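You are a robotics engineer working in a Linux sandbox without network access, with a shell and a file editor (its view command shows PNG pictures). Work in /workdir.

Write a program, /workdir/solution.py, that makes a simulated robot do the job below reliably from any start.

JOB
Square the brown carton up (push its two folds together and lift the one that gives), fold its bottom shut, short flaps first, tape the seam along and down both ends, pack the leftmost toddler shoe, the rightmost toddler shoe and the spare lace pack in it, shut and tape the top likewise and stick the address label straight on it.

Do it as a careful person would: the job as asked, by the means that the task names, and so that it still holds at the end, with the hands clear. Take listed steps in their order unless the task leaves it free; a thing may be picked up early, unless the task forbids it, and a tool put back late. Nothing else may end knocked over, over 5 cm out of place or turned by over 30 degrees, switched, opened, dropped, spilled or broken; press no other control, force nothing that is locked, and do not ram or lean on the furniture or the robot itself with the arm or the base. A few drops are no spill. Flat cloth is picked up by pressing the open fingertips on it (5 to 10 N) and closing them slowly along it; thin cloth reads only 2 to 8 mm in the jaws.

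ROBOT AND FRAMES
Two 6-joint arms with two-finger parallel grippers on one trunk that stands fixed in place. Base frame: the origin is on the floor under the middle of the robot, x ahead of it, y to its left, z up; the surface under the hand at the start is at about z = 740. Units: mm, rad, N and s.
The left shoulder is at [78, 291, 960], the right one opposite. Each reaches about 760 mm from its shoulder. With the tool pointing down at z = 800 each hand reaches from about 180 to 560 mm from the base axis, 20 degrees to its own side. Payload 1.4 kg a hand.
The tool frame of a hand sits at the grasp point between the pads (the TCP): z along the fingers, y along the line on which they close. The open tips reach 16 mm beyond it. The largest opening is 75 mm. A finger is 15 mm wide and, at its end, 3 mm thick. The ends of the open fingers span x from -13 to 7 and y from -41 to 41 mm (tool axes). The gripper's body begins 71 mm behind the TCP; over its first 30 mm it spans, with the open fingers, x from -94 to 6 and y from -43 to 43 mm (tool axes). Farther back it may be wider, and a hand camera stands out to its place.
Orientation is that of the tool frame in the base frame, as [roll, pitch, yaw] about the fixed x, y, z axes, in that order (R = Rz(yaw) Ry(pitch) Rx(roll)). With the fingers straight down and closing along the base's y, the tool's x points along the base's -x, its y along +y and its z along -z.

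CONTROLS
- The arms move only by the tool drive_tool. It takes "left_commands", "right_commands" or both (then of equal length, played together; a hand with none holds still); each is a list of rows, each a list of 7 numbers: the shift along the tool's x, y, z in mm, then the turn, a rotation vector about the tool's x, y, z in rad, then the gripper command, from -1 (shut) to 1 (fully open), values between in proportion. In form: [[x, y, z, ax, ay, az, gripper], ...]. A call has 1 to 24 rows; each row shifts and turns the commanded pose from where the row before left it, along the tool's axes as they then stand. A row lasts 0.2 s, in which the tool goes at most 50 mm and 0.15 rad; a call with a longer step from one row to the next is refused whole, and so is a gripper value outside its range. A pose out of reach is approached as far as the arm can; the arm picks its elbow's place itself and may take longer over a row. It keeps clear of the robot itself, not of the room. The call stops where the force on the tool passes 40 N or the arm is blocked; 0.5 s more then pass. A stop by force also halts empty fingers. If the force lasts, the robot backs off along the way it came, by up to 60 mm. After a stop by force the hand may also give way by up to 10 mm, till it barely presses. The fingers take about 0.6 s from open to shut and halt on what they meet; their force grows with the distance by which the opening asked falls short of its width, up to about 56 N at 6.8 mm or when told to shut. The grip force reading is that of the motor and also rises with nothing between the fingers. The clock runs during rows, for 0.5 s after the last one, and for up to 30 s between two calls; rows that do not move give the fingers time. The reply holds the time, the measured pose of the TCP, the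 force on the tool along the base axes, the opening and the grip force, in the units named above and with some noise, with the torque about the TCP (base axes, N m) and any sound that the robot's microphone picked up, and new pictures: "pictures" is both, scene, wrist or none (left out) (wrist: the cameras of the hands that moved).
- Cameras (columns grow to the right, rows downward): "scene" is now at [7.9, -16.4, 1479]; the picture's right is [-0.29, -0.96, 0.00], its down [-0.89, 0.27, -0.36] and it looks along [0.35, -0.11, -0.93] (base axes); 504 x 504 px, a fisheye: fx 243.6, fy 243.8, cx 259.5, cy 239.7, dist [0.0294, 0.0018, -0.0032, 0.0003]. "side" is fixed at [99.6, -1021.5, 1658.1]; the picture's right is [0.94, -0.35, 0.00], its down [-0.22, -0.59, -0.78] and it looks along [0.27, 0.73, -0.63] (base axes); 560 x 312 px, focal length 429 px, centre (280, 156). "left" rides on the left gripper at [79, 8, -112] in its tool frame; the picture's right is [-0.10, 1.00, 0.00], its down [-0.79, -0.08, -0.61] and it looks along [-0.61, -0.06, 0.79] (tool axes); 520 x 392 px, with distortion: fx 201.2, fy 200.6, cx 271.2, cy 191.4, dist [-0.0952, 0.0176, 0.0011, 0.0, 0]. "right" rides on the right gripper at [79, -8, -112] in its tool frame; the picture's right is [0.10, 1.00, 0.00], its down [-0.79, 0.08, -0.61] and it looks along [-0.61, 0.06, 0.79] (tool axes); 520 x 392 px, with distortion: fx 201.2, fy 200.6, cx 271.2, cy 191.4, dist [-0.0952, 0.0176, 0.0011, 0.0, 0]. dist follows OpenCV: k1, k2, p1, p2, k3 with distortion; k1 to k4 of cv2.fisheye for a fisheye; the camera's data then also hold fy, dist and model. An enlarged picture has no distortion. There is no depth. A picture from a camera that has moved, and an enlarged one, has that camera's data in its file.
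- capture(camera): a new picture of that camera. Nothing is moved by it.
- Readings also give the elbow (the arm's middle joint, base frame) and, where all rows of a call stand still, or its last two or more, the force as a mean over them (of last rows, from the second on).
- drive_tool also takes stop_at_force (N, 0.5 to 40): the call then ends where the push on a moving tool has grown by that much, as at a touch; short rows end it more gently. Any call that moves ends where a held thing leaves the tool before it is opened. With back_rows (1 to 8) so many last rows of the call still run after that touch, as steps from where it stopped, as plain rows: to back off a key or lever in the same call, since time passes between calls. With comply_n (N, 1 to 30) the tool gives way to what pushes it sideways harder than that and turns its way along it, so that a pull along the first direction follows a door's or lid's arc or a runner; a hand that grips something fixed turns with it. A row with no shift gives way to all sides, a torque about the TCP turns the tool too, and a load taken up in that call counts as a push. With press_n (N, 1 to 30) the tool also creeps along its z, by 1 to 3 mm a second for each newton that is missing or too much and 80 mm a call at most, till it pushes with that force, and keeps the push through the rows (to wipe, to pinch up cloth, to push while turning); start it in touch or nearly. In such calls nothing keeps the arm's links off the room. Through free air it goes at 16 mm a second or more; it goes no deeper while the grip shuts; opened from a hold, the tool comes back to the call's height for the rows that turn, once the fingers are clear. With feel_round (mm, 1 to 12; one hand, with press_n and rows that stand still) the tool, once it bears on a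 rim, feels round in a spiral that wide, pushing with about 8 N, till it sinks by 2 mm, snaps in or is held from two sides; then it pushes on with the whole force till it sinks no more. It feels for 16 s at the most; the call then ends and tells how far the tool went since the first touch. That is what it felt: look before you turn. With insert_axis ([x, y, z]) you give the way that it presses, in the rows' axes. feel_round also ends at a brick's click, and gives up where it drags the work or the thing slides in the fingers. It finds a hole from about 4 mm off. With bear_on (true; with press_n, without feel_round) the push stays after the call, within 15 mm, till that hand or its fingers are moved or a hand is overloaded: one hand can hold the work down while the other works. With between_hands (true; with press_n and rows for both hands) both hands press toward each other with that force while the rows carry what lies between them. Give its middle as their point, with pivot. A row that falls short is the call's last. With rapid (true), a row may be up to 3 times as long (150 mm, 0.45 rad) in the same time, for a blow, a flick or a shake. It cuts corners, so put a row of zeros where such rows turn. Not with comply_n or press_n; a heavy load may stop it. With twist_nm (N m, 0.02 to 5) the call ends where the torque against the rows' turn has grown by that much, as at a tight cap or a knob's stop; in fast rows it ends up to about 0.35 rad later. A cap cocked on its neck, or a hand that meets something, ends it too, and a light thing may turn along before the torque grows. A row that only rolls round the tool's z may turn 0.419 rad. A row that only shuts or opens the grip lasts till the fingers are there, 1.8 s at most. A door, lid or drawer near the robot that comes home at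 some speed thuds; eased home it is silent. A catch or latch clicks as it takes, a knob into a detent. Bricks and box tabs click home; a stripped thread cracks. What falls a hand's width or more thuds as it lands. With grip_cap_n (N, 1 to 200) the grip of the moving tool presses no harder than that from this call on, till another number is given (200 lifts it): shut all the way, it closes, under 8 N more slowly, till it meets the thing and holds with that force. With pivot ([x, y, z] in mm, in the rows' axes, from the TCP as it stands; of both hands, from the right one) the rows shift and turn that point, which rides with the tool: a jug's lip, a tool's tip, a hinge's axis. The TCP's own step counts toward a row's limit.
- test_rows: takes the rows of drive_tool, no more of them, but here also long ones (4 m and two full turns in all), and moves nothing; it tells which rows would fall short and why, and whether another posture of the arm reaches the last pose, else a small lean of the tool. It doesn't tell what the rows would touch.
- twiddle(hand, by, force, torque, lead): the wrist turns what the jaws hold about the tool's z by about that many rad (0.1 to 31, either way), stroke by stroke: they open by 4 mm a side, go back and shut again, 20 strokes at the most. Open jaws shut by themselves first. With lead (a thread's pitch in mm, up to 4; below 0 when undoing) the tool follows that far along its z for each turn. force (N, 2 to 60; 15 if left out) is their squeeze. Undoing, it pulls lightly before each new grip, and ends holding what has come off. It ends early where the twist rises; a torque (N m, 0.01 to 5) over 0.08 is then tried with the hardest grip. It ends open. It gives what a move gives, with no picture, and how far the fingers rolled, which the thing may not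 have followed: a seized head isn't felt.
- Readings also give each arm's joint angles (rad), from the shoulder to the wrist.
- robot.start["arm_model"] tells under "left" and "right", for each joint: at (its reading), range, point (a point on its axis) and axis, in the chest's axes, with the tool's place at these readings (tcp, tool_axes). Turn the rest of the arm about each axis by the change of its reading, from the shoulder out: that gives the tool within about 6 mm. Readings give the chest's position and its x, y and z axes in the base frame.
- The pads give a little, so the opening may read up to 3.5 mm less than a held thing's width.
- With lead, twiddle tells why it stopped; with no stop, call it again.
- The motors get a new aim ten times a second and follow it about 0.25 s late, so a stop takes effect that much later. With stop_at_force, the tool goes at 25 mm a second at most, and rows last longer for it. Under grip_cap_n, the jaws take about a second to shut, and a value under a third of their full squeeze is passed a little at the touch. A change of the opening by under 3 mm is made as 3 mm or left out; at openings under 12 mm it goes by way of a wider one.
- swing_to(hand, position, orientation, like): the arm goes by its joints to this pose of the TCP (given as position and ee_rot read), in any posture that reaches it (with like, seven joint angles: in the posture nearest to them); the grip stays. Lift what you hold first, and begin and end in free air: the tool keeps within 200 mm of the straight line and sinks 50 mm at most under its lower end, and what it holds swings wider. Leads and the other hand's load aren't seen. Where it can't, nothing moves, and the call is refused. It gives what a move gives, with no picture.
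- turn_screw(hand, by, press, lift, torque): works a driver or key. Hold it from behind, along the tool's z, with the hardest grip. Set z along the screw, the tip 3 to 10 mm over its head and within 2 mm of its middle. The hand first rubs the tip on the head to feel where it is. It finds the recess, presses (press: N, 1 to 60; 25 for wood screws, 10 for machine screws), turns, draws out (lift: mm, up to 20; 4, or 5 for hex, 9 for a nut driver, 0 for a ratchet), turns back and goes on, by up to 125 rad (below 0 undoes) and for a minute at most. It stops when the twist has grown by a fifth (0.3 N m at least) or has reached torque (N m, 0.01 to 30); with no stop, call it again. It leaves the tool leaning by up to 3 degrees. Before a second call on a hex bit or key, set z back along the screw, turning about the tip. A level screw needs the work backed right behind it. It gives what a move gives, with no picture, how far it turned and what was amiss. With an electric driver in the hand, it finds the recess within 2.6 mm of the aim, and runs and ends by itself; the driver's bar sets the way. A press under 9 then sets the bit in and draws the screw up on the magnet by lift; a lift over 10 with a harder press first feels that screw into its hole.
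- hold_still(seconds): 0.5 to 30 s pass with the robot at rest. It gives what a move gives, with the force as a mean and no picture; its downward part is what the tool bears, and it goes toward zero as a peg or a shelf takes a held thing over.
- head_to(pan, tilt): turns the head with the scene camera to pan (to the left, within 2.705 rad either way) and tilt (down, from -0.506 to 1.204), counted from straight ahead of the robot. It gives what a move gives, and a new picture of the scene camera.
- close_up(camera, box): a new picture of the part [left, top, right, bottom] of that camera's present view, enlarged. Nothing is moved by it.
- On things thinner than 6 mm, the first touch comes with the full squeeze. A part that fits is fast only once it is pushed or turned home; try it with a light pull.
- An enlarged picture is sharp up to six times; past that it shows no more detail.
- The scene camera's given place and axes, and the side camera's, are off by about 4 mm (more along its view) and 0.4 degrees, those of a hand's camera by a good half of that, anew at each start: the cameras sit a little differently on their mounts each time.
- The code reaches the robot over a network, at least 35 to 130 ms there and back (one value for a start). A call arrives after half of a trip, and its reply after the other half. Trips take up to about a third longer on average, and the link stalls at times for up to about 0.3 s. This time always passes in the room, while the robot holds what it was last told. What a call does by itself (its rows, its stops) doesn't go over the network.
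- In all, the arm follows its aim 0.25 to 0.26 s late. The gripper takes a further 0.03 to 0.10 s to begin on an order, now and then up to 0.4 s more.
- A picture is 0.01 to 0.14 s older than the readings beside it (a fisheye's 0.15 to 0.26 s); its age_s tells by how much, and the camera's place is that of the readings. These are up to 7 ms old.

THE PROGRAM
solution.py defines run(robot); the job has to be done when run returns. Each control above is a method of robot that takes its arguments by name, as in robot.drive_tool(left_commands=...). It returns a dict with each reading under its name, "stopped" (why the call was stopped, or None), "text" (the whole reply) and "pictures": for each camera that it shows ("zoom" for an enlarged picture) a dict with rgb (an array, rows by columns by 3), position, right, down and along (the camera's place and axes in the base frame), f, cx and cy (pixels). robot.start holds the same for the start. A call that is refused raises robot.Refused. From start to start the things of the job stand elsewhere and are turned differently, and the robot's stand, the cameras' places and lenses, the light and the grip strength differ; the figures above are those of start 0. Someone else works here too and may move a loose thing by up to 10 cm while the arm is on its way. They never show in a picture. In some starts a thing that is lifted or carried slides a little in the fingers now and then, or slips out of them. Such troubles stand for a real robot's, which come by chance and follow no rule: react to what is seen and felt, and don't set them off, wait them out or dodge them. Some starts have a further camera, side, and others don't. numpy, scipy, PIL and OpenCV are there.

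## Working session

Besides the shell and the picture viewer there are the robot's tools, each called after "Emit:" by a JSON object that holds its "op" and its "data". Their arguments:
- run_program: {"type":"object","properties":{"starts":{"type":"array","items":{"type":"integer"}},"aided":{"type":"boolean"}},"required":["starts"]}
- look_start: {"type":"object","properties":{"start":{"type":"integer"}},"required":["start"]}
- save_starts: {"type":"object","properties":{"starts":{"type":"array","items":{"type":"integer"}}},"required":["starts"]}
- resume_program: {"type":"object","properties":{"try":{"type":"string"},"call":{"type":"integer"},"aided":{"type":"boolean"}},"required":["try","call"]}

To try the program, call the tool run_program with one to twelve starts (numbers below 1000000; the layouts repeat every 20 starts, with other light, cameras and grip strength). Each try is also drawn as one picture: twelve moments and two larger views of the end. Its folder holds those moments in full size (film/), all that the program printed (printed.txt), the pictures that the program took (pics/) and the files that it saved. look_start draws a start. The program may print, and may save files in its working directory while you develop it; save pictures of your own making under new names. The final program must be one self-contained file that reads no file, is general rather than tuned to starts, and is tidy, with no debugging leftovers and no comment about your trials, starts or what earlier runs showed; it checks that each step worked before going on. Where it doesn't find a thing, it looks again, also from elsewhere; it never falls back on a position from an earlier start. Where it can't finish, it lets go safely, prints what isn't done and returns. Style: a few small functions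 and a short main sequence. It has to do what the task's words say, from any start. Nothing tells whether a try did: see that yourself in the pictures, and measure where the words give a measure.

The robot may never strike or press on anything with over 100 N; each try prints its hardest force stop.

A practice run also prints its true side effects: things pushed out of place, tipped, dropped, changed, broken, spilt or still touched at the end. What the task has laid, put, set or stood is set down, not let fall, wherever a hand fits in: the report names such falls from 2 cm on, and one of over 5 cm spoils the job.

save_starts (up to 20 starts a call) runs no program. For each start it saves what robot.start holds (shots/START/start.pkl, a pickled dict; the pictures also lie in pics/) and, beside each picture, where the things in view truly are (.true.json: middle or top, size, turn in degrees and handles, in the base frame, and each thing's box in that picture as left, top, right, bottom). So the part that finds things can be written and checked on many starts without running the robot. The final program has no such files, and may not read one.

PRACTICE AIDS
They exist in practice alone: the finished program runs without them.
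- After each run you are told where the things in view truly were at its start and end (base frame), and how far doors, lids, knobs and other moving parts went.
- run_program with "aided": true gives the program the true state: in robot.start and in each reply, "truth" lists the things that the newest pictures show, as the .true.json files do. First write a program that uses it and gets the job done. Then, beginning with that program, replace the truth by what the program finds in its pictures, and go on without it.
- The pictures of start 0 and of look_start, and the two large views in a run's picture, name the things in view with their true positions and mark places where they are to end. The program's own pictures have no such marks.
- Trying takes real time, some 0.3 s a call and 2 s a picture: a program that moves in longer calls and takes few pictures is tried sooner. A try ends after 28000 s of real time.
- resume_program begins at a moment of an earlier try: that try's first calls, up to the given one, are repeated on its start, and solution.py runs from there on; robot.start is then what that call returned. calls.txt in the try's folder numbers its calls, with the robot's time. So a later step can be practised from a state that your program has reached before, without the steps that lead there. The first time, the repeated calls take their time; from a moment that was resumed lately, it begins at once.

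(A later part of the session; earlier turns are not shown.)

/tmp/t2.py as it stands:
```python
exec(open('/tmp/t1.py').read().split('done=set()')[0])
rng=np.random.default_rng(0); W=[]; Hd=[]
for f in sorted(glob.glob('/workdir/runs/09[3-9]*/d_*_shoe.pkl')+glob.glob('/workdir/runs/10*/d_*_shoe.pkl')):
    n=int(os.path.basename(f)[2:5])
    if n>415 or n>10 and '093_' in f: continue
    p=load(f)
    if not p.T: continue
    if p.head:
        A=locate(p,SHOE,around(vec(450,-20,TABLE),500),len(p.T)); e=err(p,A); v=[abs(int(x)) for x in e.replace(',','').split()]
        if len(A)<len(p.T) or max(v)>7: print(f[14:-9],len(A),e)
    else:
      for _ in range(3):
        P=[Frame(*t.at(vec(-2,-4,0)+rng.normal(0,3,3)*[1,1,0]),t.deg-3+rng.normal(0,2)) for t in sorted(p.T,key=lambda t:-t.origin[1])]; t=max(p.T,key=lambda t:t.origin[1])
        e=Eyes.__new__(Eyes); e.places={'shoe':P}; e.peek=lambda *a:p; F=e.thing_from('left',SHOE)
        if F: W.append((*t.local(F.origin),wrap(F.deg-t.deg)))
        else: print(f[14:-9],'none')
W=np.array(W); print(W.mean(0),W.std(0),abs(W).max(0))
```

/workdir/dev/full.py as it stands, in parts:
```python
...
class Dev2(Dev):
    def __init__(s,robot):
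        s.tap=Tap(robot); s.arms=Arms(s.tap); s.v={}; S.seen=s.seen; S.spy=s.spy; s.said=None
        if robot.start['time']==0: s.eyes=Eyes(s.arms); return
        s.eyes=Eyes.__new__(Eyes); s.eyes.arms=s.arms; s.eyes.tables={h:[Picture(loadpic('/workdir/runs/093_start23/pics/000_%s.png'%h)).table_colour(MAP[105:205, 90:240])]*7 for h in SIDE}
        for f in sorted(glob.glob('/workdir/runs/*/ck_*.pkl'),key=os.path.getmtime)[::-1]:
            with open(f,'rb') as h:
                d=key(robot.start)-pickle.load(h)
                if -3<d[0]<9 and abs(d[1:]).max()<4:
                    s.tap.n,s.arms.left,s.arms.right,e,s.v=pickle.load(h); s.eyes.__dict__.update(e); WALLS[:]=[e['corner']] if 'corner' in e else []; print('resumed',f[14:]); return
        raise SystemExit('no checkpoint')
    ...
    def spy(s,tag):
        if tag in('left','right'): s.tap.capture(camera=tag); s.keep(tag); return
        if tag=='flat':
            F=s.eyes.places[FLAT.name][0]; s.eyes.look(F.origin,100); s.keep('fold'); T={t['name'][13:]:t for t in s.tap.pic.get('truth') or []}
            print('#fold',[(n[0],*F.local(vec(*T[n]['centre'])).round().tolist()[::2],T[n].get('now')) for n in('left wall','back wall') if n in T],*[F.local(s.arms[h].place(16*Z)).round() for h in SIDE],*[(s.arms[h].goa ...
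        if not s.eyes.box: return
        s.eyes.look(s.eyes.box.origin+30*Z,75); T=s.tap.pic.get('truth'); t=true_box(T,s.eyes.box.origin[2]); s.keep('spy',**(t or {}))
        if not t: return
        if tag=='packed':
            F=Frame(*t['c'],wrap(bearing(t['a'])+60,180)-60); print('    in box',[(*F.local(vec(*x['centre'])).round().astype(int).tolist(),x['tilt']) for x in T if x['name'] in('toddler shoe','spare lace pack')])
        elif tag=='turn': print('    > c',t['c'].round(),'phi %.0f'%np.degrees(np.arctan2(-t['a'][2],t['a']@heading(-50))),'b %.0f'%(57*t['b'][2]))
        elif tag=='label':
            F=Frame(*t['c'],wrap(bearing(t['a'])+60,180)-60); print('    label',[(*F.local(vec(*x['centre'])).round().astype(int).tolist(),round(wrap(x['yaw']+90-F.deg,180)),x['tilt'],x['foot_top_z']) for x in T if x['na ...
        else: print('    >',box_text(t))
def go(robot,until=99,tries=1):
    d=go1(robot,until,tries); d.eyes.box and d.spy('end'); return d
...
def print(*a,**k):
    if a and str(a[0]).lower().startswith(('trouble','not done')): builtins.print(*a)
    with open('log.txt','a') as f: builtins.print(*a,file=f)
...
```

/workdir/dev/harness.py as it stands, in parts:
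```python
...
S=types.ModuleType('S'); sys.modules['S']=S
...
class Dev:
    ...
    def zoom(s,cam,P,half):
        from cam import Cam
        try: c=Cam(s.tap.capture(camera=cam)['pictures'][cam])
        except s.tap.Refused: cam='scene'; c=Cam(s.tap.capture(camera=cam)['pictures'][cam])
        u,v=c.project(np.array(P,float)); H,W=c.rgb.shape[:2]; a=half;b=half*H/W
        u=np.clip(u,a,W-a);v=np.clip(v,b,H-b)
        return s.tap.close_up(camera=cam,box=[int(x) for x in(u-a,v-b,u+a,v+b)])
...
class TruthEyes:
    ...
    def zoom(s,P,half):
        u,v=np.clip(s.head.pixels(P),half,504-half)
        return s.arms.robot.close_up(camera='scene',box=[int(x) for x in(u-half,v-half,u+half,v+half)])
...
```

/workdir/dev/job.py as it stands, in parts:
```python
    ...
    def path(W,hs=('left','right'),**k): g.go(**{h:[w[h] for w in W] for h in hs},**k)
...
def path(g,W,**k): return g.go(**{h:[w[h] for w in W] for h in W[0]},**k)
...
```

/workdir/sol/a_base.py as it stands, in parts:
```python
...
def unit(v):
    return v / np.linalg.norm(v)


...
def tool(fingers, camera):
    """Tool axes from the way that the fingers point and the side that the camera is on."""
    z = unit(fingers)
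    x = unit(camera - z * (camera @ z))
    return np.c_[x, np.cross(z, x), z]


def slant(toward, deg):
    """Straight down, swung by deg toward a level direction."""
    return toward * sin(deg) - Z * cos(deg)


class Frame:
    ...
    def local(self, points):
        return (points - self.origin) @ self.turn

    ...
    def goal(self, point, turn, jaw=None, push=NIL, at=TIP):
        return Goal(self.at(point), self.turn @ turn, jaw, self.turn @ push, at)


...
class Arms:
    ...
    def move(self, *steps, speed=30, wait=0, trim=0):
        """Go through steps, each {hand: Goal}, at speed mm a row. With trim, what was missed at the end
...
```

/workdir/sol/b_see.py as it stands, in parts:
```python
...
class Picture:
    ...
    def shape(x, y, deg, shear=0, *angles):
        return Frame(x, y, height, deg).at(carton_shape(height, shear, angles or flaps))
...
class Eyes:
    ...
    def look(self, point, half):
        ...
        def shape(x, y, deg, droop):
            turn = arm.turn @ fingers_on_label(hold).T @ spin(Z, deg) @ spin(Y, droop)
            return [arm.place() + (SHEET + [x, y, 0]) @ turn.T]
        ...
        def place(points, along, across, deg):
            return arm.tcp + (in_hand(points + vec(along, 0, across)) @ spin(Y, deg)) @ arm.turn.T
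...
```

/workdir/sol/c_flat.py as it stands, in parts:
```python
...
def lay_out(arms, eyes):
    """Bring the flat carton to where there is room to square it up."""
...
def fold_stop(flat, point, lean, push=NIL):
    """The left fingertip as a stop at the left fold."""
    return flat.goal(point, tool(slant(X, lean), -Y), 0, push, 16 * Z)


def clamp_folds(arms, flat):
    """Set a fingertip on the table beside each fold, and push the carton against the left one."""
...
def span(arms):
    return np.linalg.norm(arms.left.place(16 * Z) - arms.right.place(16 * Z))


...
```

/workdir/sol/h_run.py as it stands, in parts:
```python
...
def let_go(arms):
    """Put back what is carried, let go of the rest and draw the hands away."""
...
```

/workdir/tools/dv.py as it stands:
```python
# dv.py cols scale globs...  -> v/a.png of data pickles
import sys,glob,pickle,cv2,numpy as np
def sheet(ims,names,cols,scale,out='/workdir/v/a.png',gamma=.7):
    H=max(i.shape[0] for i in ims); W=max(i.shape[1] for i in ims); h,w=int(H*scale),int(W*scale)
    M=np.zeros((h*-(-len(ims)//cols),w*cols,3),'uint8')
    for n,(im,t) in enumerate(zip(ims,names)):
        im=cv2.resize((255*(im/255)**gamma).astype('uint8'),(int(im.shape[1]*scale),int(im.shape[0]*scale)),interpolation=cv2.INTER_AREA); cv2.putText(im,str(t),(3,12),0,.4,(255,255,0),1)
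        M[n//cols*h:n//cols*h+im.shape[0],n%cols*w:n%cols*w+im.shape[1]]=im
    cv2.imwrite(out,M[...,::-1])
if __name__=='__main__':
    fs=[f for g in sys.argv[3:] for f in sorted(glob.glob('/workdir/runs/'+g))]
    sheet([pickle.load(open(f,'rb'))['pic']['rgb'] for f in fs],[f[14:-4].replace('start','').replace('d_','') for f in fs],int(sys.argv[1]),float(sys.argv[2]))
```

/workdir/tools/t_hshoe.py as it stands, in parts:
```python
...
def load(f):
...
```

```bash
cd /workdir; grep -h "#fold" runs/105_start2{00,01,02,04,06,09,10,11,12,16}/log.txt | cut -c1-200; cat tools/t_all.py
```

```text
#fold [('l', -142.0, 21.0, 10.3), ('b', 62.0, 36.0, 169.7)] [-219.   -1.    5.] [185.   1.  20.] [16.   0.1 -2. ] [-16.1  -0.1  -0.8]
#fold [('l', -162.0, 60.0, 40.3), ('b', 24.0, 116.0, 139.7)] [-222.   -2.    3.] [152.  -1. 101.] [ 5.3 -0.  -2. ] [-5.4  0.4 -1.3]
#fold [('l', -137.0, 20.0, 9.6), ('b', 68.0, 34.0, 170.4)] [-217.   -2.    3.] [187.  -0.  17.] [15.8  0.  -1.9] [-16.2   0.   -0.3]
#fold [('l', -155.0, 59.0, 39.6), ('b', 32.0, 114.0, 140.4)] [-220.   -2.    1.] [156.  -1.  99.] [ 5.3 -0.1 -2. ] [-5.7  0.4 -0.8]
#fold [('l', -142.0, 22.0, 11.3), ('b', 62.0, 39.0, 168.7)] [-219.    1.    6.] [185.  -4.  21.] [16.7 -0.  -2.4] [-16.2   0.5  -0.9]
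#fold [('l', -162.0, 62.0, 41.7), ('b', 22.0, 119.0, 138.3)] [-222.   -1.    4.] [150.  -2. 103.] [ 5.7  0.1 -2.4] [-4.8  0.3 -2. ]
#fold [('l', -137.0, 20.0, 9.7), ('b', 66.0, 34.0, 170.3)] [-216.   -5.    5.] [191.  13.  19.] [15.6  0.4 -1.7] [-16.3  -1.1  -0.2]
#fold [('l', -157.0, 60.0, 40.4), ('b', 29.0, 116.0, 139.6)] [-219.   -5.    3.] [158.  11. 102.] [ 4.8  0.1 -1.6] [-5.5 -0.3 -1.5]
#fold [('l', -137.0, 20.0, 9.8), ('b', 67.0, 35.0, 170.2)] [-217.    0.    7.] [189.   5.  27.] [15.9 -0.1 -1.8] [-16.2  -0.2  -0.4]
#fold [('l', -156.0, 60.0, 40.2), ('b', 30.0, 115.0, 139.8)] [-220.   -1.    5.] [155.   4. 109.] [ 5.2  0.  -2. ] [-5.3  0.3 -1.1]
#fold [('l', -137.0, 21.0, 10.1), ('b', 67.0, 35.0, 169.9)] [-215.   -2.    8.] [185.  -1.  20.] [15.9 -0.  -2. ] [-16.1  -0.   -0.9]
#fold [('l', -156.0, 60.0, 40.2), ('b', 30.0, 115.0, 139.8)] [-218.   -2.    6.] [153.  -3. 101.] [ 5.4 -0.  -2.2] [-5.5  0.4 -1.4]
#fold [('l', -139.0, 20.0, 9.9), ('b', 65.0, 35.0, 170.1)] [-215.   -0.   11.] [188.   4.  20.] [15.  -0.  -1.4] [-16.6  -0.3  -0.4]
#fold [('l', -158.0, 60.0, 39.9), ('b', 28.0, 115.0, 140.1)] [-218.   -0.   10.] [157.   2. 102.] [ 4.7 -0.  -1.7] [-6.  -0.1 -1.7]
#fold [('l', -140.0, 23.0, 11.8), ('b', 64.0, 40.0, 168.2)] [-217.   -1.    4.] [185.   4.  22.] [15.9 -0.  -1.9] [-15.7  -0.3  -1.9]
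#fold [('l', -160.0, 61.0, 41.4), ('b', 25.0, 118.0, 138.6)] [-220.   -2.    2.] [152.   3. 102.] [ 5.3  0.  -2.1] [-5.   0.1 -1.1]
#fold [('l', -135.0, 21.0, 10.2), ('b', 68.0, 36.0, 169.8)] [-213.   -1.    5.] [189.   2.  21.] [15.8 -0.1 -2. ] [-16.2  -0.2  -0.9]
#fold [('l', -154.0, 60.0, 39.9), ('b', 32.0, 115.0, 140.1)] [-217.   -1.    3.] [158.  -0. 101.] [ 5.4  0.  -2.2] [-5.6  0.2 -0.8]
#fold [('l', -138.0, 22.0, 11.2), ('b', 65.0, 39.0, 168.8)] [-217.   -1.   10.] [191.  -3.  21.] [16.1  0.1 -2.2] [-16.2   0.2  -1.3]
#fold [('l', -157.0, 60.0, 40.5), ('b', 28.0, 116.0, 139.5)] [-220.   -2.    8.] [158.  -3. 101.] [ 5.5 -0.  -2.3] [-5.6  0.5 -0.8]
"all steps on an ideal robot: leans and clearances. t_all.py steps|all layouts"
import sys; sys.path.insert(0,'/workdir/dev')
from mock import *
import io,contextlib
ROOMS=pickle.load(open('/workdir/looks/rooms.pkl','rb'))
_aim=Arm.aim; worst={}
def aim(s,g):
    r=_aim(s,g); tcp,turn=forward(s.hand,s.wish)[:2]; worst[s.hand[0]]=max(worst.get(s.hand[0],(0,)),(round(np.degrees(np.linalg.norm(turn_between(g.turn,turn)))),m.n-n0)); return r
Arm.aim=aim
stiff(); S.print=S.log=lambda *a,**k:None; Arm.strain=lambda s:NIL
def grip(s,h,j,most=200):
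    s[h].jaw=j if j else 45 if most<99 else 22 if sys._getframe(1).f_code.co_name=='take_gun' else .3 if sys._getframe(1).f_code.co_name=='take_label' else 3; s.move({h:s[h].goal._replace(jaw=None)}); return s[h].jaw
Arms.grip=grip
class ME(Eyes):
    def __init__(s,k):
        s.corner=Frame(*ROOMS[k]); WALLS[:]=[s.corner]; s.failures=0; s.places={}; s.T=things(k); s.flaps=s.box=None
        if not any(t[0]=='leaflet' for t in s.T): s.T.append(('leaflet',(*s.corner.at((560 if k==13 else 618,-500,0))[:2],s.corner.deg-90),(420,193,265)))
        def fr(p,o=0): u=bearing(vec(*p[:2],0)-SHOULDER['left']); return Frame(*p[:2],740,u+wrap(p[2]+o-u,180))
        D={n:p for n,p,_ in s.T}; L=LAY[k]
        s.places={SHOE.name:sorted([fr(p,90) for p in L['shoes']],key=lambda f:-f.origin[1]),PACK.name:[fr(D['pack'])],LABEL.name:[fr(L['label'][0],90)],GUN.name:[Frame(*D['gun'][:2],740,wrap(D['gun'][2]))],FLAT.name:[Frame(*L['flat'][0][:2],740,L['flat'][0][2])]}
        g=s.places[GUN.name][0]; s.T=[t for t in s.T if t[0]!='gun']+[('gun',(*g.at((x,y,0))[:2],g.deg+d),sz) for x,y,d,sz in((35,10,0,(88,88,56)),(35,10,45,(88,88,56)),(-89,-17,0,(128,22,44)),(115,-45,0,(76,34,56)))]
        s.leaflet=np.zeros(MAP.shape[:2],'uint8'); cv2.fillConvexPoly(s.leaflet,cv2.convexHull(cells(Frame(*D['leaflet'][:2],740,D['leaflet'][2]).at(block(-210,210,-96,250,0,1)))),1); s.chart()
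    def carton(s,f=None,**k): s.flaps=f or s.flaps; s.box.shear=0; s.box.flaps=vec(*s.flaps); return s.box
    def carton_from(s,h): return s.box
    def label_from(s,h,l): return l
    def label_in(s,h): return h.skew/6,0
    def thing_from(s,h,k): return s.places[k.name][0]
    def peek(s,*a): return s
    def tape_on(s,p): return float(p is LANE)
    def find(s,kind,*a): return s.places.get(kind.name) or [s.box.moved(0,-42,-TOP)]
S.look_for=lambda a,e,kind,n=1:e.places[kind.name][0]; S.locate=lambda e,kind,*a:e.places[kind.name]
_slide=S.slide_flat
def slide(a,f,end): _slide(a,f,end); e.places[FLAT.name]=[end]; notes.append(show(end))
S.slide_flat=slide
_fetch=S.fetch
def fetch_(a,e,kind): notes.append('fetch'); return _fetch(a,e,kind)
S.fetch=fetch_
_steer=S.steer
def steer_(a,e,side,deg,spots): 
    c=e.carton; n=[0]
    def c2(f=None):
        n[0]+=1
        if n[0]>2: e.box=station(e,e.box.origin[2],spots)
        return c()
    e.carton=c2; r=_steer(a,e,side,deg,spots); del e.carton; return r
S.steer=steer_
def seam(arms,e,box):
    R=Roller(arms,box); R.hover(125); arms.move(*[R.goal(*a) for a in ((165,95,92),(163,0,92),(135,0,92),(135,70,92),(60,65,88))]); arms.move(straddle(box,35),side_hold(box,35),side_hold(box,0))
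    arms.move(*[R.goal(*a) for a in ((20,65,74),(-20,65,60),(-65,65,41),(-110,65,22),(-140,40,18),(-140,3,27),(-140,3,58),(-160,3,38),(-170,90,38,NIL,-35))],speed=15); R.hover(100); arms.move(side_hold(box,60))
S.tape_seam=seam
S.reach_down=lambda a,h,over:a.settle(over(0))
_bg=S.best_grasp
def bg(*a):
    r=_bg(*a)
    if len(a)>3: notes.append(' '.join(notes)+' g%d/%d/%d'%r+' '*k)
    return r
S.best_grasp=bg
_lh=S.label_hold
def lh(*a): h=_lh(*a); notes.append(show(a[0])+str(tuple(h))+" "*k); return h
S.label_hold=lh
def surface(box,flaps):
    P=carton_shape(box.origin[2],0,flaps); u=np.linspace(0,1,25)[:,None,None]; v=np.linspace(0,1,15)[None,:,None]
    return box.at(np.concatenate([(p[0]+(p[6]-p[0])*u+(p[2]-p[0])*v).reshape(-1,3) for p in P]))
def watch(name):
    f=getattr(Arms,name)
    def g(s,step,*a,**k):
        i=len(m.log); r=f(s,step,*a,**k); fr=sys._getframe(1)
        if getattr(e,'box',None) and e.flaps:
            Q=surface(e.box,e.flaps)
            for h in step:
                d=[(np.linalg.norm(B[0][:,None]-Q,axis=2).min(1)-B[1]).min() for B in (balls(h,*P[h],J[h]) for n,P,J in m.log[i:])]
                if min(d)<(25 if name=='travel' else 8): near.append('%s:%d-%s-%s %d(%d..%d)'%(fr.f_code.co_name,fr.f_lineno,name,h[0],min(d),d[0],d[-1]))
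        return r
    setattr(Arms,name,g)
near=[]
if os.environ.get('NEAR'): watch('travel'); watch('settle')
want=range(99) if sys.argv[1]=='all' else list(map(int,sys.argv[1].split(','))); said=set()
for k in map(int,sys.argv[2:]):
    m=Mock(); n0=0; e=ME(k); arms=Arms(m); e.arms=arms; rest_hands(arms)
    for i,(name,fn,*a) in enumerate(STEPS):
        if i>max(want): break
        if min(want)>=20>i: e.box=station(e,ON_BOTTOM); e.places[SHOE.name]=e.places[PACK.name]=[]; e.chart(); continue
        worst.clear(); notes=[]; n0=m.n; m.log=[]
        try:
            if i in(1,2):
                for *eye,side in VIEWS[a[0]]: arms.move({a[0]:Goal(vec(*eye),tool(vec(360,-170,TABLE)-eye,heading(side))@spin(Y,22),75,NIL,HAND_CORNERS[0])},speed=45)
                arms.move({a[0]:REST[a[0]]})
            elif i: fn(arms,e,*a)
        except Trouble as x: print(k,i,name,'TROUBLE',x); break
        if i not in want or not i: continue
        T=[t for t in e.T if not(t[0] in('shoe','pack') and i>=12 or t[0]=='gun' and 'tape' in name or t[0]=='feeder' and i==20)]
        with contextlib.redirect_stdout(io.StringIO()): W=report(m,T)
        o=' '.join(notes[-1:]+[near.pop(0) for _ in near[:]]+['%s %d@%d'%(n,*v) for n,v in W.items() if v[0]<(0 if n in('ql','qr','mast','plate','hands') else -15 if 'shoe' in n else 8)]+['lean-%s %d@%d'%(h,*v) for h,v in worst.items() if v[0]>7])
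        if o and (i,o) not in said: print('%d/%d'%(k,i),o,end=' | '); said.add((i,o))
    print()
```

```bash
cd /workdir; grep "span" runs/0[89]*/log.txt runs/10*/log.txt | awk '{print $1,$3,int($4)}' | sed 's/runs.//; s/.log.txt://; s/start//' | awk '{a[$1]=a[$1]" "$2} END {for(k in a) if (a[k]!=" 16.5") print k,a[k]}' | sort | cut -c1-120; echo; grep -l "span" runs/0[89]*/log.txt runs/10*/log.txt | sed 's/.*start//; s/.log.txt//' | awk '{print $1%20}' | sort -n | uniq -c | awk '{printf "%s:%s ",$2,$1}'
```

```text
097_109  16.5 18.5 20.5 16.5 18.5 20.5 16.5 18.5 20.5
101_153  16.5 18.5 20.5
103_174  16.5 18.5
104_183  16.5 18.5 20.5 23 16.5
104_193  16.5 18.5
104_194  16.5 18.5 20.5 23 16.5 18.5 20.5 23 16.5 18.5 20.5
104_199  16.5 18.5
105_214  16.5 18.5 20.5 23 16.5 18.5 20.5 23 16.5 18.5

0:2 1:2 2:2 3:1 4:2 5:1 6:3 7:1 8:1 9:6 10:2 11:2 12:4 13:5 14:3 15:1 16:2 17:1 18:1 19:1 
```

```bash
cd /workdir; ls runs/105_start214/d_*fold* | tr '\n' ' ' | sed 's/runs.105_start214.//g'; python tools/dv.py 3 1 '105_start214/d_0[5-7]*fold*' '105_start213/d_048*' >/dev/null; ls runs/105_start213/ | head -30 | tr '\n' ' '; ls runs/105_start213/film
```

```text
d_062_fold.pkl d_064_fold.pkl d_067_fold.pkl d_069_fold.pkl d_072_fold.pkl d_074_fold.pkl d_077_fold.pkl d_079_fold.pkl d_109_fold.pkl d_111_fold.pkl d_114_fold.pkl d_116_fold.pkl d_119_fold.pkl d_121_fold.pkl d_124_fold.pkl d_126_fold.pkl d_155_fold.pkl d_157_fold.pkl d_160_fold.pkl d_162_fold.pkl calls.txt ck_0look_round.pkl ck_1calibrate.pkl ck_2calibrate.pkl d_006_flatcarton.pkl d_007_shoe.pkl d_008_lacepack.pkl d_009_label.pkl d_010_tapegun.pkl d_013_flatcarton.pkl d_029_flatcarton.pkl d_030_flatcarton.pkl d_047_flatcarton.pkl d_048_flatcarton.pkl d_058_flatcarton.pkl d_073_flatcarton.pkl d_088_flatcarton.pkl d_103_flatcarton.pkl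 d_118_flatcarton.pkl d_133_flatcarton.pkl film film.png log.txt pics printed.txt solution.py 00_0s.png
01_7s.png
02_24s.png
03_44s.png
04_65s.png
05_85s.png
06_102s.png
07_123s.png
08_150s.png
09_181s.png
10_215s.png
11_250s.png
```

```bash
cd /workdir; python - <<'E'
import sys; sys.path.insert(0,'tools')
from dv import *
ims=[pickle.load(open('runs/105_start214/d_%s_fold.pkl'%n,'rb'))['pic']['rgb'] for n in ('077','160')]+[cv2.imread('runs/105_start213/film/%s.png'%n)[...,::-1] for n in ('06_102s',)]
print([i.shape for i in ims])
ims=[cv2.resize(i,(int(i.shape[1]*504/i.shape[0]),504)) for i in ims]
cv2.imwrite('v/a.png',np.hstack(ims)[...,::-1])
E
sed -n 48,57p runs/105_start213/calls.txt | cut -c1-150
```

```text
[(504, 504, 3), (504, 504, 3), (400, 640, 3)]
48 64.9 s close_up
49 68.7 s drive_tool
50 70.3 s drive_tool
51 71.0 s drive_tool
52 71.8 s drive_tool
53 73.8 s drive_tool
54 77.4 s drive_tool
55 79.8 s drive_tool
56 81.6 s drive_tool
57 84.9 s drive_tool
```

View /workdir/v/a.png

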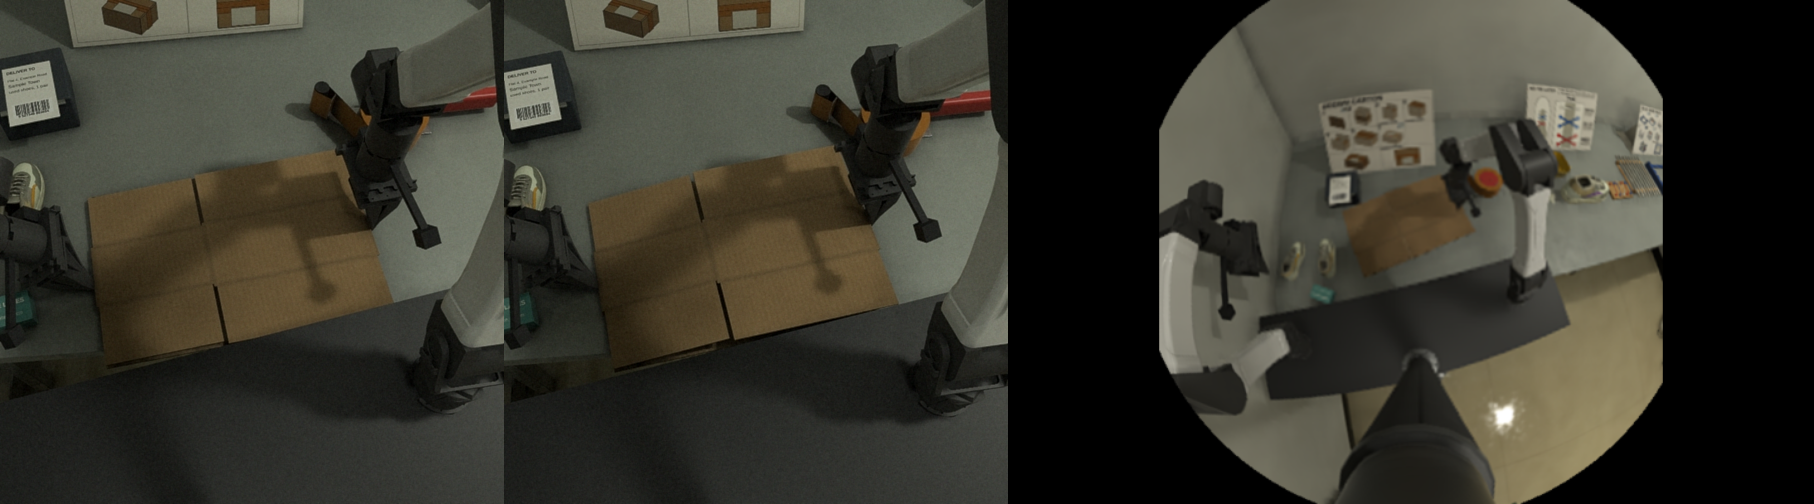

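```bash
cd /workdir; cat dev/stub.py; cat > dev/exp106.py <<'E'
from full import *
def probe(robot,leans,mosts=(14,16.5,20,24),press=2,up=0):
    d=Dev2(robot); arms,eyes=d.arms,d.eyes
    for ln in leans:
        S.fold_stop=lambda flat,point,lean,push=NIL:flat.goal(point,tool(slant(X,ln),-Y),0,push,16*Z)
        flat=clamp_folds(arms,lay_out(arms,eyes))
        stop,start,width=flat.local(arms.left.place(16*Z)),flat.local(arms.right.tcp),span(arms)
        def corner(deg): return start+vec(170*(cos(deg)-1)-5,0,170*sin(deg)-2)
        def lift(deg,push):
            below=14+0.3*np.clip(deg-25,0,30)
            return {'left':S.fold_stop(flat,stop,ln,push*X-Z*press),'right':flat.goal(corner(deg)+vec(1+.28*below,0,16-below),UPRIGHT,0,-push*unit(corner(deg)-stop-13*Z),NIL)}
        for most in mosts:
            arms.move(lift(8,12),lift(8,most),speed=6,wait=7)
            eyes.look(flat.origin,100); T={t['name'][13:]:t for t in d.tap.pic['truth']}; now=T['left wall']['now']
            builtins.print(ln,most,now,flat.local(arms.left.place(16*Z)).round(1),flat.local(vec(*T['left wall']['pivot'])).round(1))
            if now>4: return
        arms.move(lift(0,5),speed=6); let_go(arms)
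E
cat > solution.py <<'E'
import sys; sys.path.insert(0,'/workdir/dev'); sys.path.insert(0,'/workdir/tools')
from exp106 import *
def run(robot): probe(robot,[37,27])
E
```

```text
import sys; sys.path.insert(0,'/workdir/dev')
from full import *
def run(robot): go(robot,tries=3)
```

Emit:
{"op": "resume_program", "data": {"try": "105_start214", "call": 47, "aided": true}}

```text
start 214: the program ran to its end; ended at 121 s after 28 calls; force stops 0; side effects: shoe carton is still touched; shoe carton left is still touched; shoe carton back is still touched; picture: runs/106_start214/film.png
truly, at the start (base frame, mm): brown carton middle [395.0, -25.0, 742.0], turned -96.0 degrees; toddler shoe middle [419.0, 314.0, 771.0], turned -83.0 degrees; brown carton inside top [351.0, -20.0, 828.0], turned -96.0 degrees; toddler shoe middle [484.0, 159.0, 771.0], turned -104.0 degrees; spare lace pack middle [309.0, 202.0, 754.0], turned -87.0 degrees; address label middle [638.0, 111.0, 815.0], turned -89.0 degrees; brown carton front bottom flap middle [302.0, -15.0, 742.0], turned to 0.0 degrees (shut 90.0, open 0.0); brown carton left bottom flap middle [309.0, 19.0, 749.0], turned to 0.0 degrees (shut 90.0, open 0.0); brown carton back bottom flap middle [284.0, -184.0, 752.0], turned to 0.0 degrees (shut 90.0, open 0.0); brown carton left wall middle [399.0, 10.0, 749.0], turned to 2.0 degrees (shut 90.0, open 0.0); brown carton back wall middle [377.0, -194.0, 752.0], turned to 178.0 degrees (shut 90.0, open 0.0); brown carton front top flap middle [488.0, -35.0, 742.0], turned to 0.0 degrees (shut 90.0, open 0.0); brown carton left top flap middle [488.0, 0.0, 749.0], turned to 0.0 degrees (shut 90.0, open 0.0); brown carton back top flap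 middle [470.0, -204.0, 752.0], turned to 0.0 degrees (shut 90.0, open 0.0); label feeder middle [664.0, 112.0, 777.0], turned -89.0 degrees
truly, at the end (base frame, mm): brown carton middle [319.0, -92.0, 742.0], turned -91.0 degrees; toddler shoe middle [419.0, 314.0, 771.0], turned -83.0 degrees; brown carton inside top [274.0, -91.0, 828.0], turned -91.0 degrees; toddler shoe middle [484.0, 159.0, 771.0], turned -104.0 degrees; spare lace pack middle [309.0, 202.0, 754.0], turned -87.0 degrees; address label middle [638.0, 111.0, 815.0], turned -89.0 degrees; brown carton right wall middle [317.0, -296.0, 757.0], turned to 10.2 degrees (shut 90.0, open 0.0); brown carton left wall middle [319.0, -55.0, 761.0], turned to 10.2 degrees (shut 90.0, open 0.0); brown carton back wall middle [318.0, -259.0, 776.0], turned to 169.8 degrees (shut 90.0, open 0.0); brown carton right bottom flap middle [227.0, -295.0, 757.0], turned to -0.0 degrees (shut 90.0, open 0.0); brown carton left top flap middle [409.0, -56.0, 761.0], turned to 0.0 degrees (shut 90.0, open 0.0); brown carton left bottom flap middle [229.0, -54.0, 761.0], turned to 0.2 degrees (shut 90.0, open 0.0); brown carton back top flap middle [411.0, -260.0, 776.0], turned to 0.4 degrees (shut 90.0, open 0.0); brown carton back bottom flap middle [224.0, -258.0, 776.0], turned to 0.0 degrees (shut 90.0, open 0.0); brown carton front top flap middle [413.0, -92.0, 742.0], turned to 0.0 degrees (shut 90.0, open 0.0); brown carton front bottom flap middle [225.0, -91.0, 742.0], turned to 0.0 degrees (shut 90.0, open 0.0)
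truly, parts that move: brown carton front bottom flap turns from 90 (shut) to 0 (open) degrees: 0 at the start, 0 to 0 on the way, 0 at the end; brown carton left bottom flap turns from 90 (shut) to 0 (open) degrees: 0 at the start, 0 to 0.3 on the way, 0.2 at the end; brown carton back bottom flap turns from 90 (shut) to 0 (open) degrees: 0 at the start, 0 to 0 on the way, 0 at the end; brown carton left wall turns from 90 (shut) to 0 (open) degrees: 2 at the start, 2 to 10.2 on the way, 10.2 at the end; brown carton back wall turns from 90 (shut) to 0 (open) degrees: 178 at the start, 169.8 to 178 on the way, 169.8 at the end; brown carton front top flap turns from 90 (shut) to 0 (open) degrees: 0 at the start, 0 to 0 on the way, 0 at the end; brown carton left top flap turns from 90 (shut) to 0 (open) degrees: 0 at the start, 0 to 0 on the way, 0 at the end; brown carton back top flap turns from 90 (shut) to 0 (open) degrees: 0 at the start, 0 to 0.5 on the way, 0.4 at the end
37 14 10.2 [-193.3    2.1   23.1] [-35.7   5.1  34. ]
```

```bash
cd /workdir; ls runs/106_start214/pics | tail -3; cat runs/106_start214/log.txt | tail; python - <<'E'
import cv2,glob,pickle,numpy as np
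a=cv2.imread(sorted(glob.glob('/workdir/runs/106_start214/pics/*zoom.png'))[-1])
b=pickle.load(open('/workdir/runs/105_start214/d_062_fold.pkl','rb'))['pic']['rgb'][...,::-1]
f=lambda i:cv2.resize((255*(i[200:360,0:200]/255)**.5).astype('uint8'),None,fx=3,fy=3,interpolation=cv2.INTER_CUBIC)
cv2.imwrite('/workdir/v/a.png',np.hstack([f(a),f(b)]))
E
```

```text
083_zoom.png
094_zoom.json
094_zoom.png
resumed 105_start216/ck_2calibrate.pkl
```

View /workdir/v/a.png

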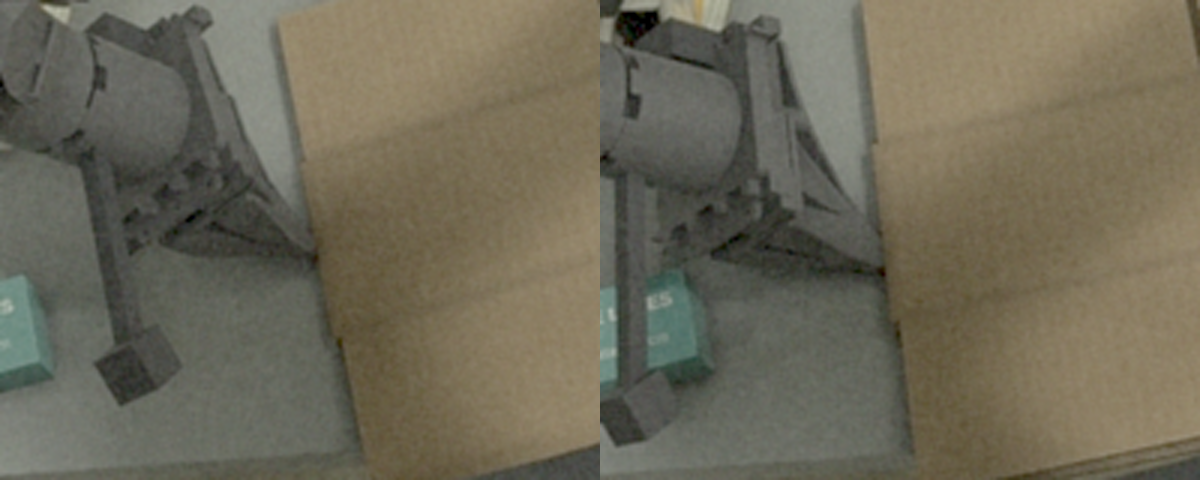

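```bash
cd /workdir; tools/e <<'E'
sub('dev/full.py',"glob.glob('/workdir/runs/*/ck_*.pkl')","glob.glob('/workdir/runs/*%s/ck_*.pkl'%os.environ.get('CK',''))")
E
cat > solution.py <<'E'
import sys,os; sys.path.insert(0,'/workdir/dev'); sys.path.insert(0,'/workdir/tools'); os.environ['CK']='214'
from exp106 import *
def run(robot): probe(robot,[37,28,46],(14,19))
E
```

```text
lint done
```

Emit:
{"op": "resume_program", "data": {"try": "105_start214", "call": 47, "aided": true}}

```text
start 214: the program ran to its end; ended at 222 s after 78 calls; force stops 0; side effects: shoe carton is still touched; shoe carton back is still touched; picture: runs/107_start214/film.png
truly, at the start (base frame, mm): brown carton middle [395.0, -25.0, 742.0], turned -96.0 degrees; toddler shoe middle [419.0, 314.0, 771.0], turned -83.0 degrees; brown carton inside top [351.0, -20.0, 828.0], turned -96.0 degrees; toddler shoe middle [484.0, 159.0, 771.0], turned -104.0 degrees; spare lace pack middle [309.0, 202.0, 754.0], turned -87.0 degrees; address label middle [638.0, 111.0, 815.0], turned -89.0 degrees; brown carton front bottom flap middle [302.0, -15.0, 742.0], turned to 0.0 degrees (shut 90.0, open 0.0); brown carton left bottom flap middle [309.0, 19.0, 749.0], turned to 0.0 degrees (shut 90.0, open 0.0); brown carton back bottom flap middle [284.0, -184.0, 752.0], turned to 0.0 degrees (shut 90.0, open 0.0); brown carton left wall middle [399.0, 10.0, 749.0], turned to 2.0 degrees (shut 90.0, open 0.0); brown carton back wall middle [377.0, -194.0, 752.0], turned to 178.0 degrees (shut 90.0, open 0.0); brown carton front top flap middle [488.0, -35.0, 742.0], turned to 0.0 degrees (shut 90.0, open 0.0); brown carton left top flap middle [488.0, 0.0, 749.0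], turned to 0.0 degrees (shut 90.0, open 0.0); brown carton back top flap middle [470.0, -204.0, 752.0], turned to 0.0 degrees (shut 90.0, open 0.0); label feeder middle [664.0, 112.0, 777.0], turned -89.0 degrees
truly, at the end (base frame, mm): brown carton middle [327.0, -58.0, 742.0], turned -91.0 degrees; toddler shoe middle [419.0, 314.0, 771.0], turned -83.0 degrees; brown carton inside top [282.0, -57.0, 828.0], turned -91.0 degrees; toddler shoe middle [484.0, 159.0, 771.0], turned -104.0 degrees; spare lace pack middle [309.0, 202.0, 754.0], turned -87.0 degrees; address label middle [638.0, 111.0, 815.0], turned -89.0 degrees; brown carton left wall middle [328.0, -21.0, 761.0], turned to 10.2 degrees (shut 90.0, open 0.0); brown carton back wall middle [324.0, -225.0, 776.0], turned to 169.8 degrees (shut 90.0, open 0.0); brown carton right bottom flap middle [233.0, -260.0, 757.0], turned to 0.1 degrees (shut 90.0, open 0.0); brown carton left bottom flap middle [238.0, -20.0, 760.0], turned to 0.3 degrees (shut 90.0, open 0.0); brown carton left top flap middle [418.0, -23.0, 760.0], turned to 0.3 degrees (shut 90.0, open 0.0); brown carton back bottom flap middle [230.0, -224.0, 776.0], turned to 0.2 degrees (shut 90.0, open 0.0); brown carton back top flap middle [418.0, -227.0, 776.0], turned to 0.1 degrees (shut 90.0, open 0.0); brown carton front bottom flap middle [233.0, -56.0, 742.0], turned to 0.0 degrees (shut 90.0, open 0.0); brown carton front top flap middle [421.0, -60.0, 742.0], turned to 0.0 degrees (shut 90.0, open 0.0); red tape gun middle [483.0, -478.0, 769.0], turned 83.0 degrees
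truly, parts that move: brown carton front bottom flap turns from 90 (shut) to 0 (open) degrees: 0 at the start, 0 to 0 on the way, 0 at the end; brown carton left bottom flap turns from 90 (shut) to 0 (open) degrees: 0 at the start, 0 to 0.3 on the way, 0.3 at the end; brown carton back bottom flap turns from 90 (shut) to 0 (open) degrees: 0 at the start, 0 to 0.2 on the way, 0.2 at the end; brown carton left wall turns from 90 (shut) to 0 (open) degrees: 2 at the start, 2 to 10.2 on the way, 10.2 at the end; brown carton back wall turns from 90 (shut) to 0 (open) degrees: 178 at the start, 169.8 to 178 on the way, 169.8 at the end; brown carton front top flap turns from 90 (shut) to 0 (open) degrees: 0 at the start, 0 to 0 on the way, 0 at the end; brown carton left top flap turns from 90 (shut) to 0 (open) degrees: 0 at the start, 0 to 0.3 on the way, 0.3 at the end; brown carton back top flap turns from 90 (shut) to 0 (open) degrees: 0 at the start, 0 to 0.5 on the way, 0.1 at the end
37 14 2.0 [-194.3   -1.2   10.2] [-31.3   5.9  21. ]
37 19 2.0 [-193.1   -0.9   10.3] [-31.3   5.9  21. ]
28 14 2.0 [-193.2   -0.2    9.4] [-29.9   3.5  21. ]
28 19 2.0 [-191.8   -0.1    9.9] [-29.9   3.5  21. ]
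46 14 10.2 [-191.5    0.6   10.2] [-30.    2.1  34. ]
```

```bash
cd /workdir; tools/e <<'E'
sub(C,"""        return fold_stop(flat, stop + (vec(slid, 0, 6) if slid else 0), np.clip(deg - 60, 37, 52), push * X - Z * (0 if slid else 2))
""","""        lean = np.clip(deg - 60, np.interp(push, [16.5, 18, 22], [37, 46, 50]), 52)      # leaning, the tip gets between the plies
        return fold_stop(flat, stop + (vec(slid, 0, 6) if slid else 0), lean, push * X - Z * (0 if slid else 2))
""")
sub(C,"for most in (16.5, 18.5, 20.5, 23):","for most in (16.5, 18, 20, 22):")
E
cat > solution.py <<'E'
import sys,os; sys.path.insert(0,'/workdir/dev'); os.environ['CK']='105_start214'
from full import *
def run(robot): go(robot,until=3)
E
sed 's/^want=range/S.np=np; _i=np.interp; np.interp=lambda x,a,b:_i(22 if list(a)==[16.5,18,22] and x>16 else x,a,b)\nwant=range/' tools/t_all.py > /tmp/t2.py; python /tmp/t2.py 3 0 1 2 3 4 5 6 7 8 9 10 11 12 13 14 15 16 17 18 19
```

```text
lint done
0/3 (316,-194,740,-90) | 
1/3 (388,-218,740,-90) lean-l 9@0 | 
2/3 (316,-298,740,-90) r-leaflet -2@10 lean-r 10@27 | 
3/3 (340,-130,740,-90) | 
4/3 (324,-234,740,-90) | 
5/3 (316,-330,740,-90) lean-l 9@12 lean-r 10@27 | 
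6/3 (316,-234,740,-90) | 
7/3 (324,-218,740,-90) | 

9/3 (380,-218,740,-95) | 
10/3 (316,-66,740,-90) r-gun 2@9 | 
11/3 (324,-290,740,-90) lean-r 10@27 | 
12/3 (396,-170,740,-95) lean-l 14@0 | 
13/3 (332,-122,740,-90) l-shoe -19@18 l-feeder -6@3 | 
14/3 (340,-162,740,-90) l-shoe -21@11 l-pack 7@11 | 
15/3 (340,-162,740,-90) l-pack 1@11 | 
16/3 (324,-194,740,-90) l-pack -3@11 r-leaflet 3@3 | 
17/3 (396,-186,740,-90) l-shoe -23@11 l-pack 2@11 | 
18/3 (316,-98,740,-90) l-shoe -28@11 | 
19/3 (356,-178,740,-100) l-shoe -17@18 r-gun 2@16 | 
```

Emit:
{"op": "resume_program", "data": {"try": "105_start214", "call": 47, "aided": true}}

```text
start 214: the program ran to its end; ended at 175 s after 46 calls; force stops 0; side effects: none; picture: runs/108_start214/film.png
truly, at the start (base frame, mm): brown carton middle [395.0, -25.0, 742.0], turned -96.0 degrees; toddler shoe middle [419.0, 314.0, 771.0], turned -83.0 degrees; brown carton inside top [351.0, -20.0, 828.0], turned -96.0 degrees; toddler shoe middle [484.0, 159.0, 771.0], turned -104.0 degrees; spare lace pack middle [309.0, 202.0, 754.0], turned -87.0 degrees; address label middle [638.0, 111.0, 815.0], turned -89.0 degrees; brown carton front bottom flap middle [302.0, -15.0, 742.0], turned to 0.0 degrees (shut 90.0, open 0.0); brown carton left bottom flap middle [309.0, 19.0, 749.0], turned to 0.0 degrees (shut 90.0, open 0.0); brown carton back bottom flap middle [284.0, -184.0, 752.0], turned to 0.0 degrees (shut 90.0, open 0.0); brown carton left wall middle [399.0, 10.0, 749.0], turned to 2.0 degrees (shut 90.0, open 0.0); brown carton back wall middle [377.0, -194.0, 752.0], turned to 178.0 degrees (shut 90.0, open 0.0); brown carton front top flap middle [488.0, -35.0, 742.0], turned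 to 0.0 degrees (shut 90.0, open 0.0); brown carton left top flap middle [488.0, 0.0, 749.0], turned to 0.0 degrees (shut 90.0, open 0.0); brown carton back top flap middle [470.0, -204.0, 752.0], turned to 0.0 degrees (shut 90.0, open 0.0); label feeder middle [664.0, 112.0, 777.0], turned -89.0 degrees
truly, at the end (base frame, mm): brown carton middle [329.0, -121.0, 742.0], turned -95.0 degrees; toddler shoe middle [419.0, 314.0, 771.0], turned -83.0 degrees; brown carton inside top [285.0, -117.0, 828.0], turned -95.0 degrees; toddler shoe middle [485.0, 160.0, 771.0], turned -105.0 degrees; spare lace pack middle [309.0, 202.0, 754.0], turned -87.0 degrees; address label middle [638.0, 111.0, 815.0], turned -89.0 degrees; brown carton right bottom flap middle [229.0, -240.0, 828.0], turned to -0.0 degrees (shut 90.0, open 0.0); brown carton left bottom flap middle [250.0, 3.0, 829.0], turned to 0.0 degrees (shut 90.0, open 0.0); brown carton right wall middle [318.0, -247.0, 828.0], turned to 86.4 degrees (shut 90.0, open 0.0); brown carton left wall middle [339.0, -5.0, 829.0], turned to 86.4 degrees (shut 90.0, open 0.0); brown carton back bottom flap middle [235.0, -123.0, 915.0], turned to 0.0 degrees (shut 90.0, open 0.0); brown carton right top flap middle [408.0, -255.0, 828.0], turned to 0.2 degrees (shut 90.0, open 0.0); brown carton left top flap middle [429.0, -13.0, 829.0], turned to 0.2 degrees (shut 90.0, open 0.0); brown carton back wall middle [328.0, -131.0, 915.0], turned to 93.6 degrees (shut 90.0, open 0.0); red tape gun middle [483.0, -478.0, 769.0], turned 83.0 degrees; shoe wipe middle [392.0, -705.0, 747.0], its own corners [[383.0, -700.0, 749.0], [388.0, -710.0, 744.0], [402.0, -712.0, 746.0], [400.0, -704.0, 741.0]], 49% lying open
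truly, parts that move: brown carton front bottom flap turns from 90 (shut) to 0 (open) degrees: 0 at the start, 0 to 0.3 on the way, 0.3 at the end; brown carton left bottom flap turns from 90 (shut) to 0 (open) degrees: 0 at the start, 0 to 0 on the way, 0 at the end; brown carton back bottom flap turns from 90 (shut) to 0 (open) degrees: 0 at the start, 0 to 0 on the way, 0 at the end; brown carton left wall turns from 90 (shut) to 0 (open) degrees: 2 at the start, 2 to 135 on the way, 86.4 at the end; brown carton back wall turns from 90 (shut) to 0 (open) degrees: 178 at the start, 45 to 178 on the way, 93.6 at the end; brown carton front top flap turns from 90 (shut) to 0 (open) degrees: 0 at the start, 0 to 1 on the way, 1 at the end; brown carton left top flap turns from 90 (shut) to 0 (open) degrees: 0 at the start, 0 to 0.2 on the way, 0.2 at the end; brown carton back top flap turns from 90 (shut) to 0 (open) degrees: 0 at the start, 0 to 0.5 on the way, 0.4 at the end
```

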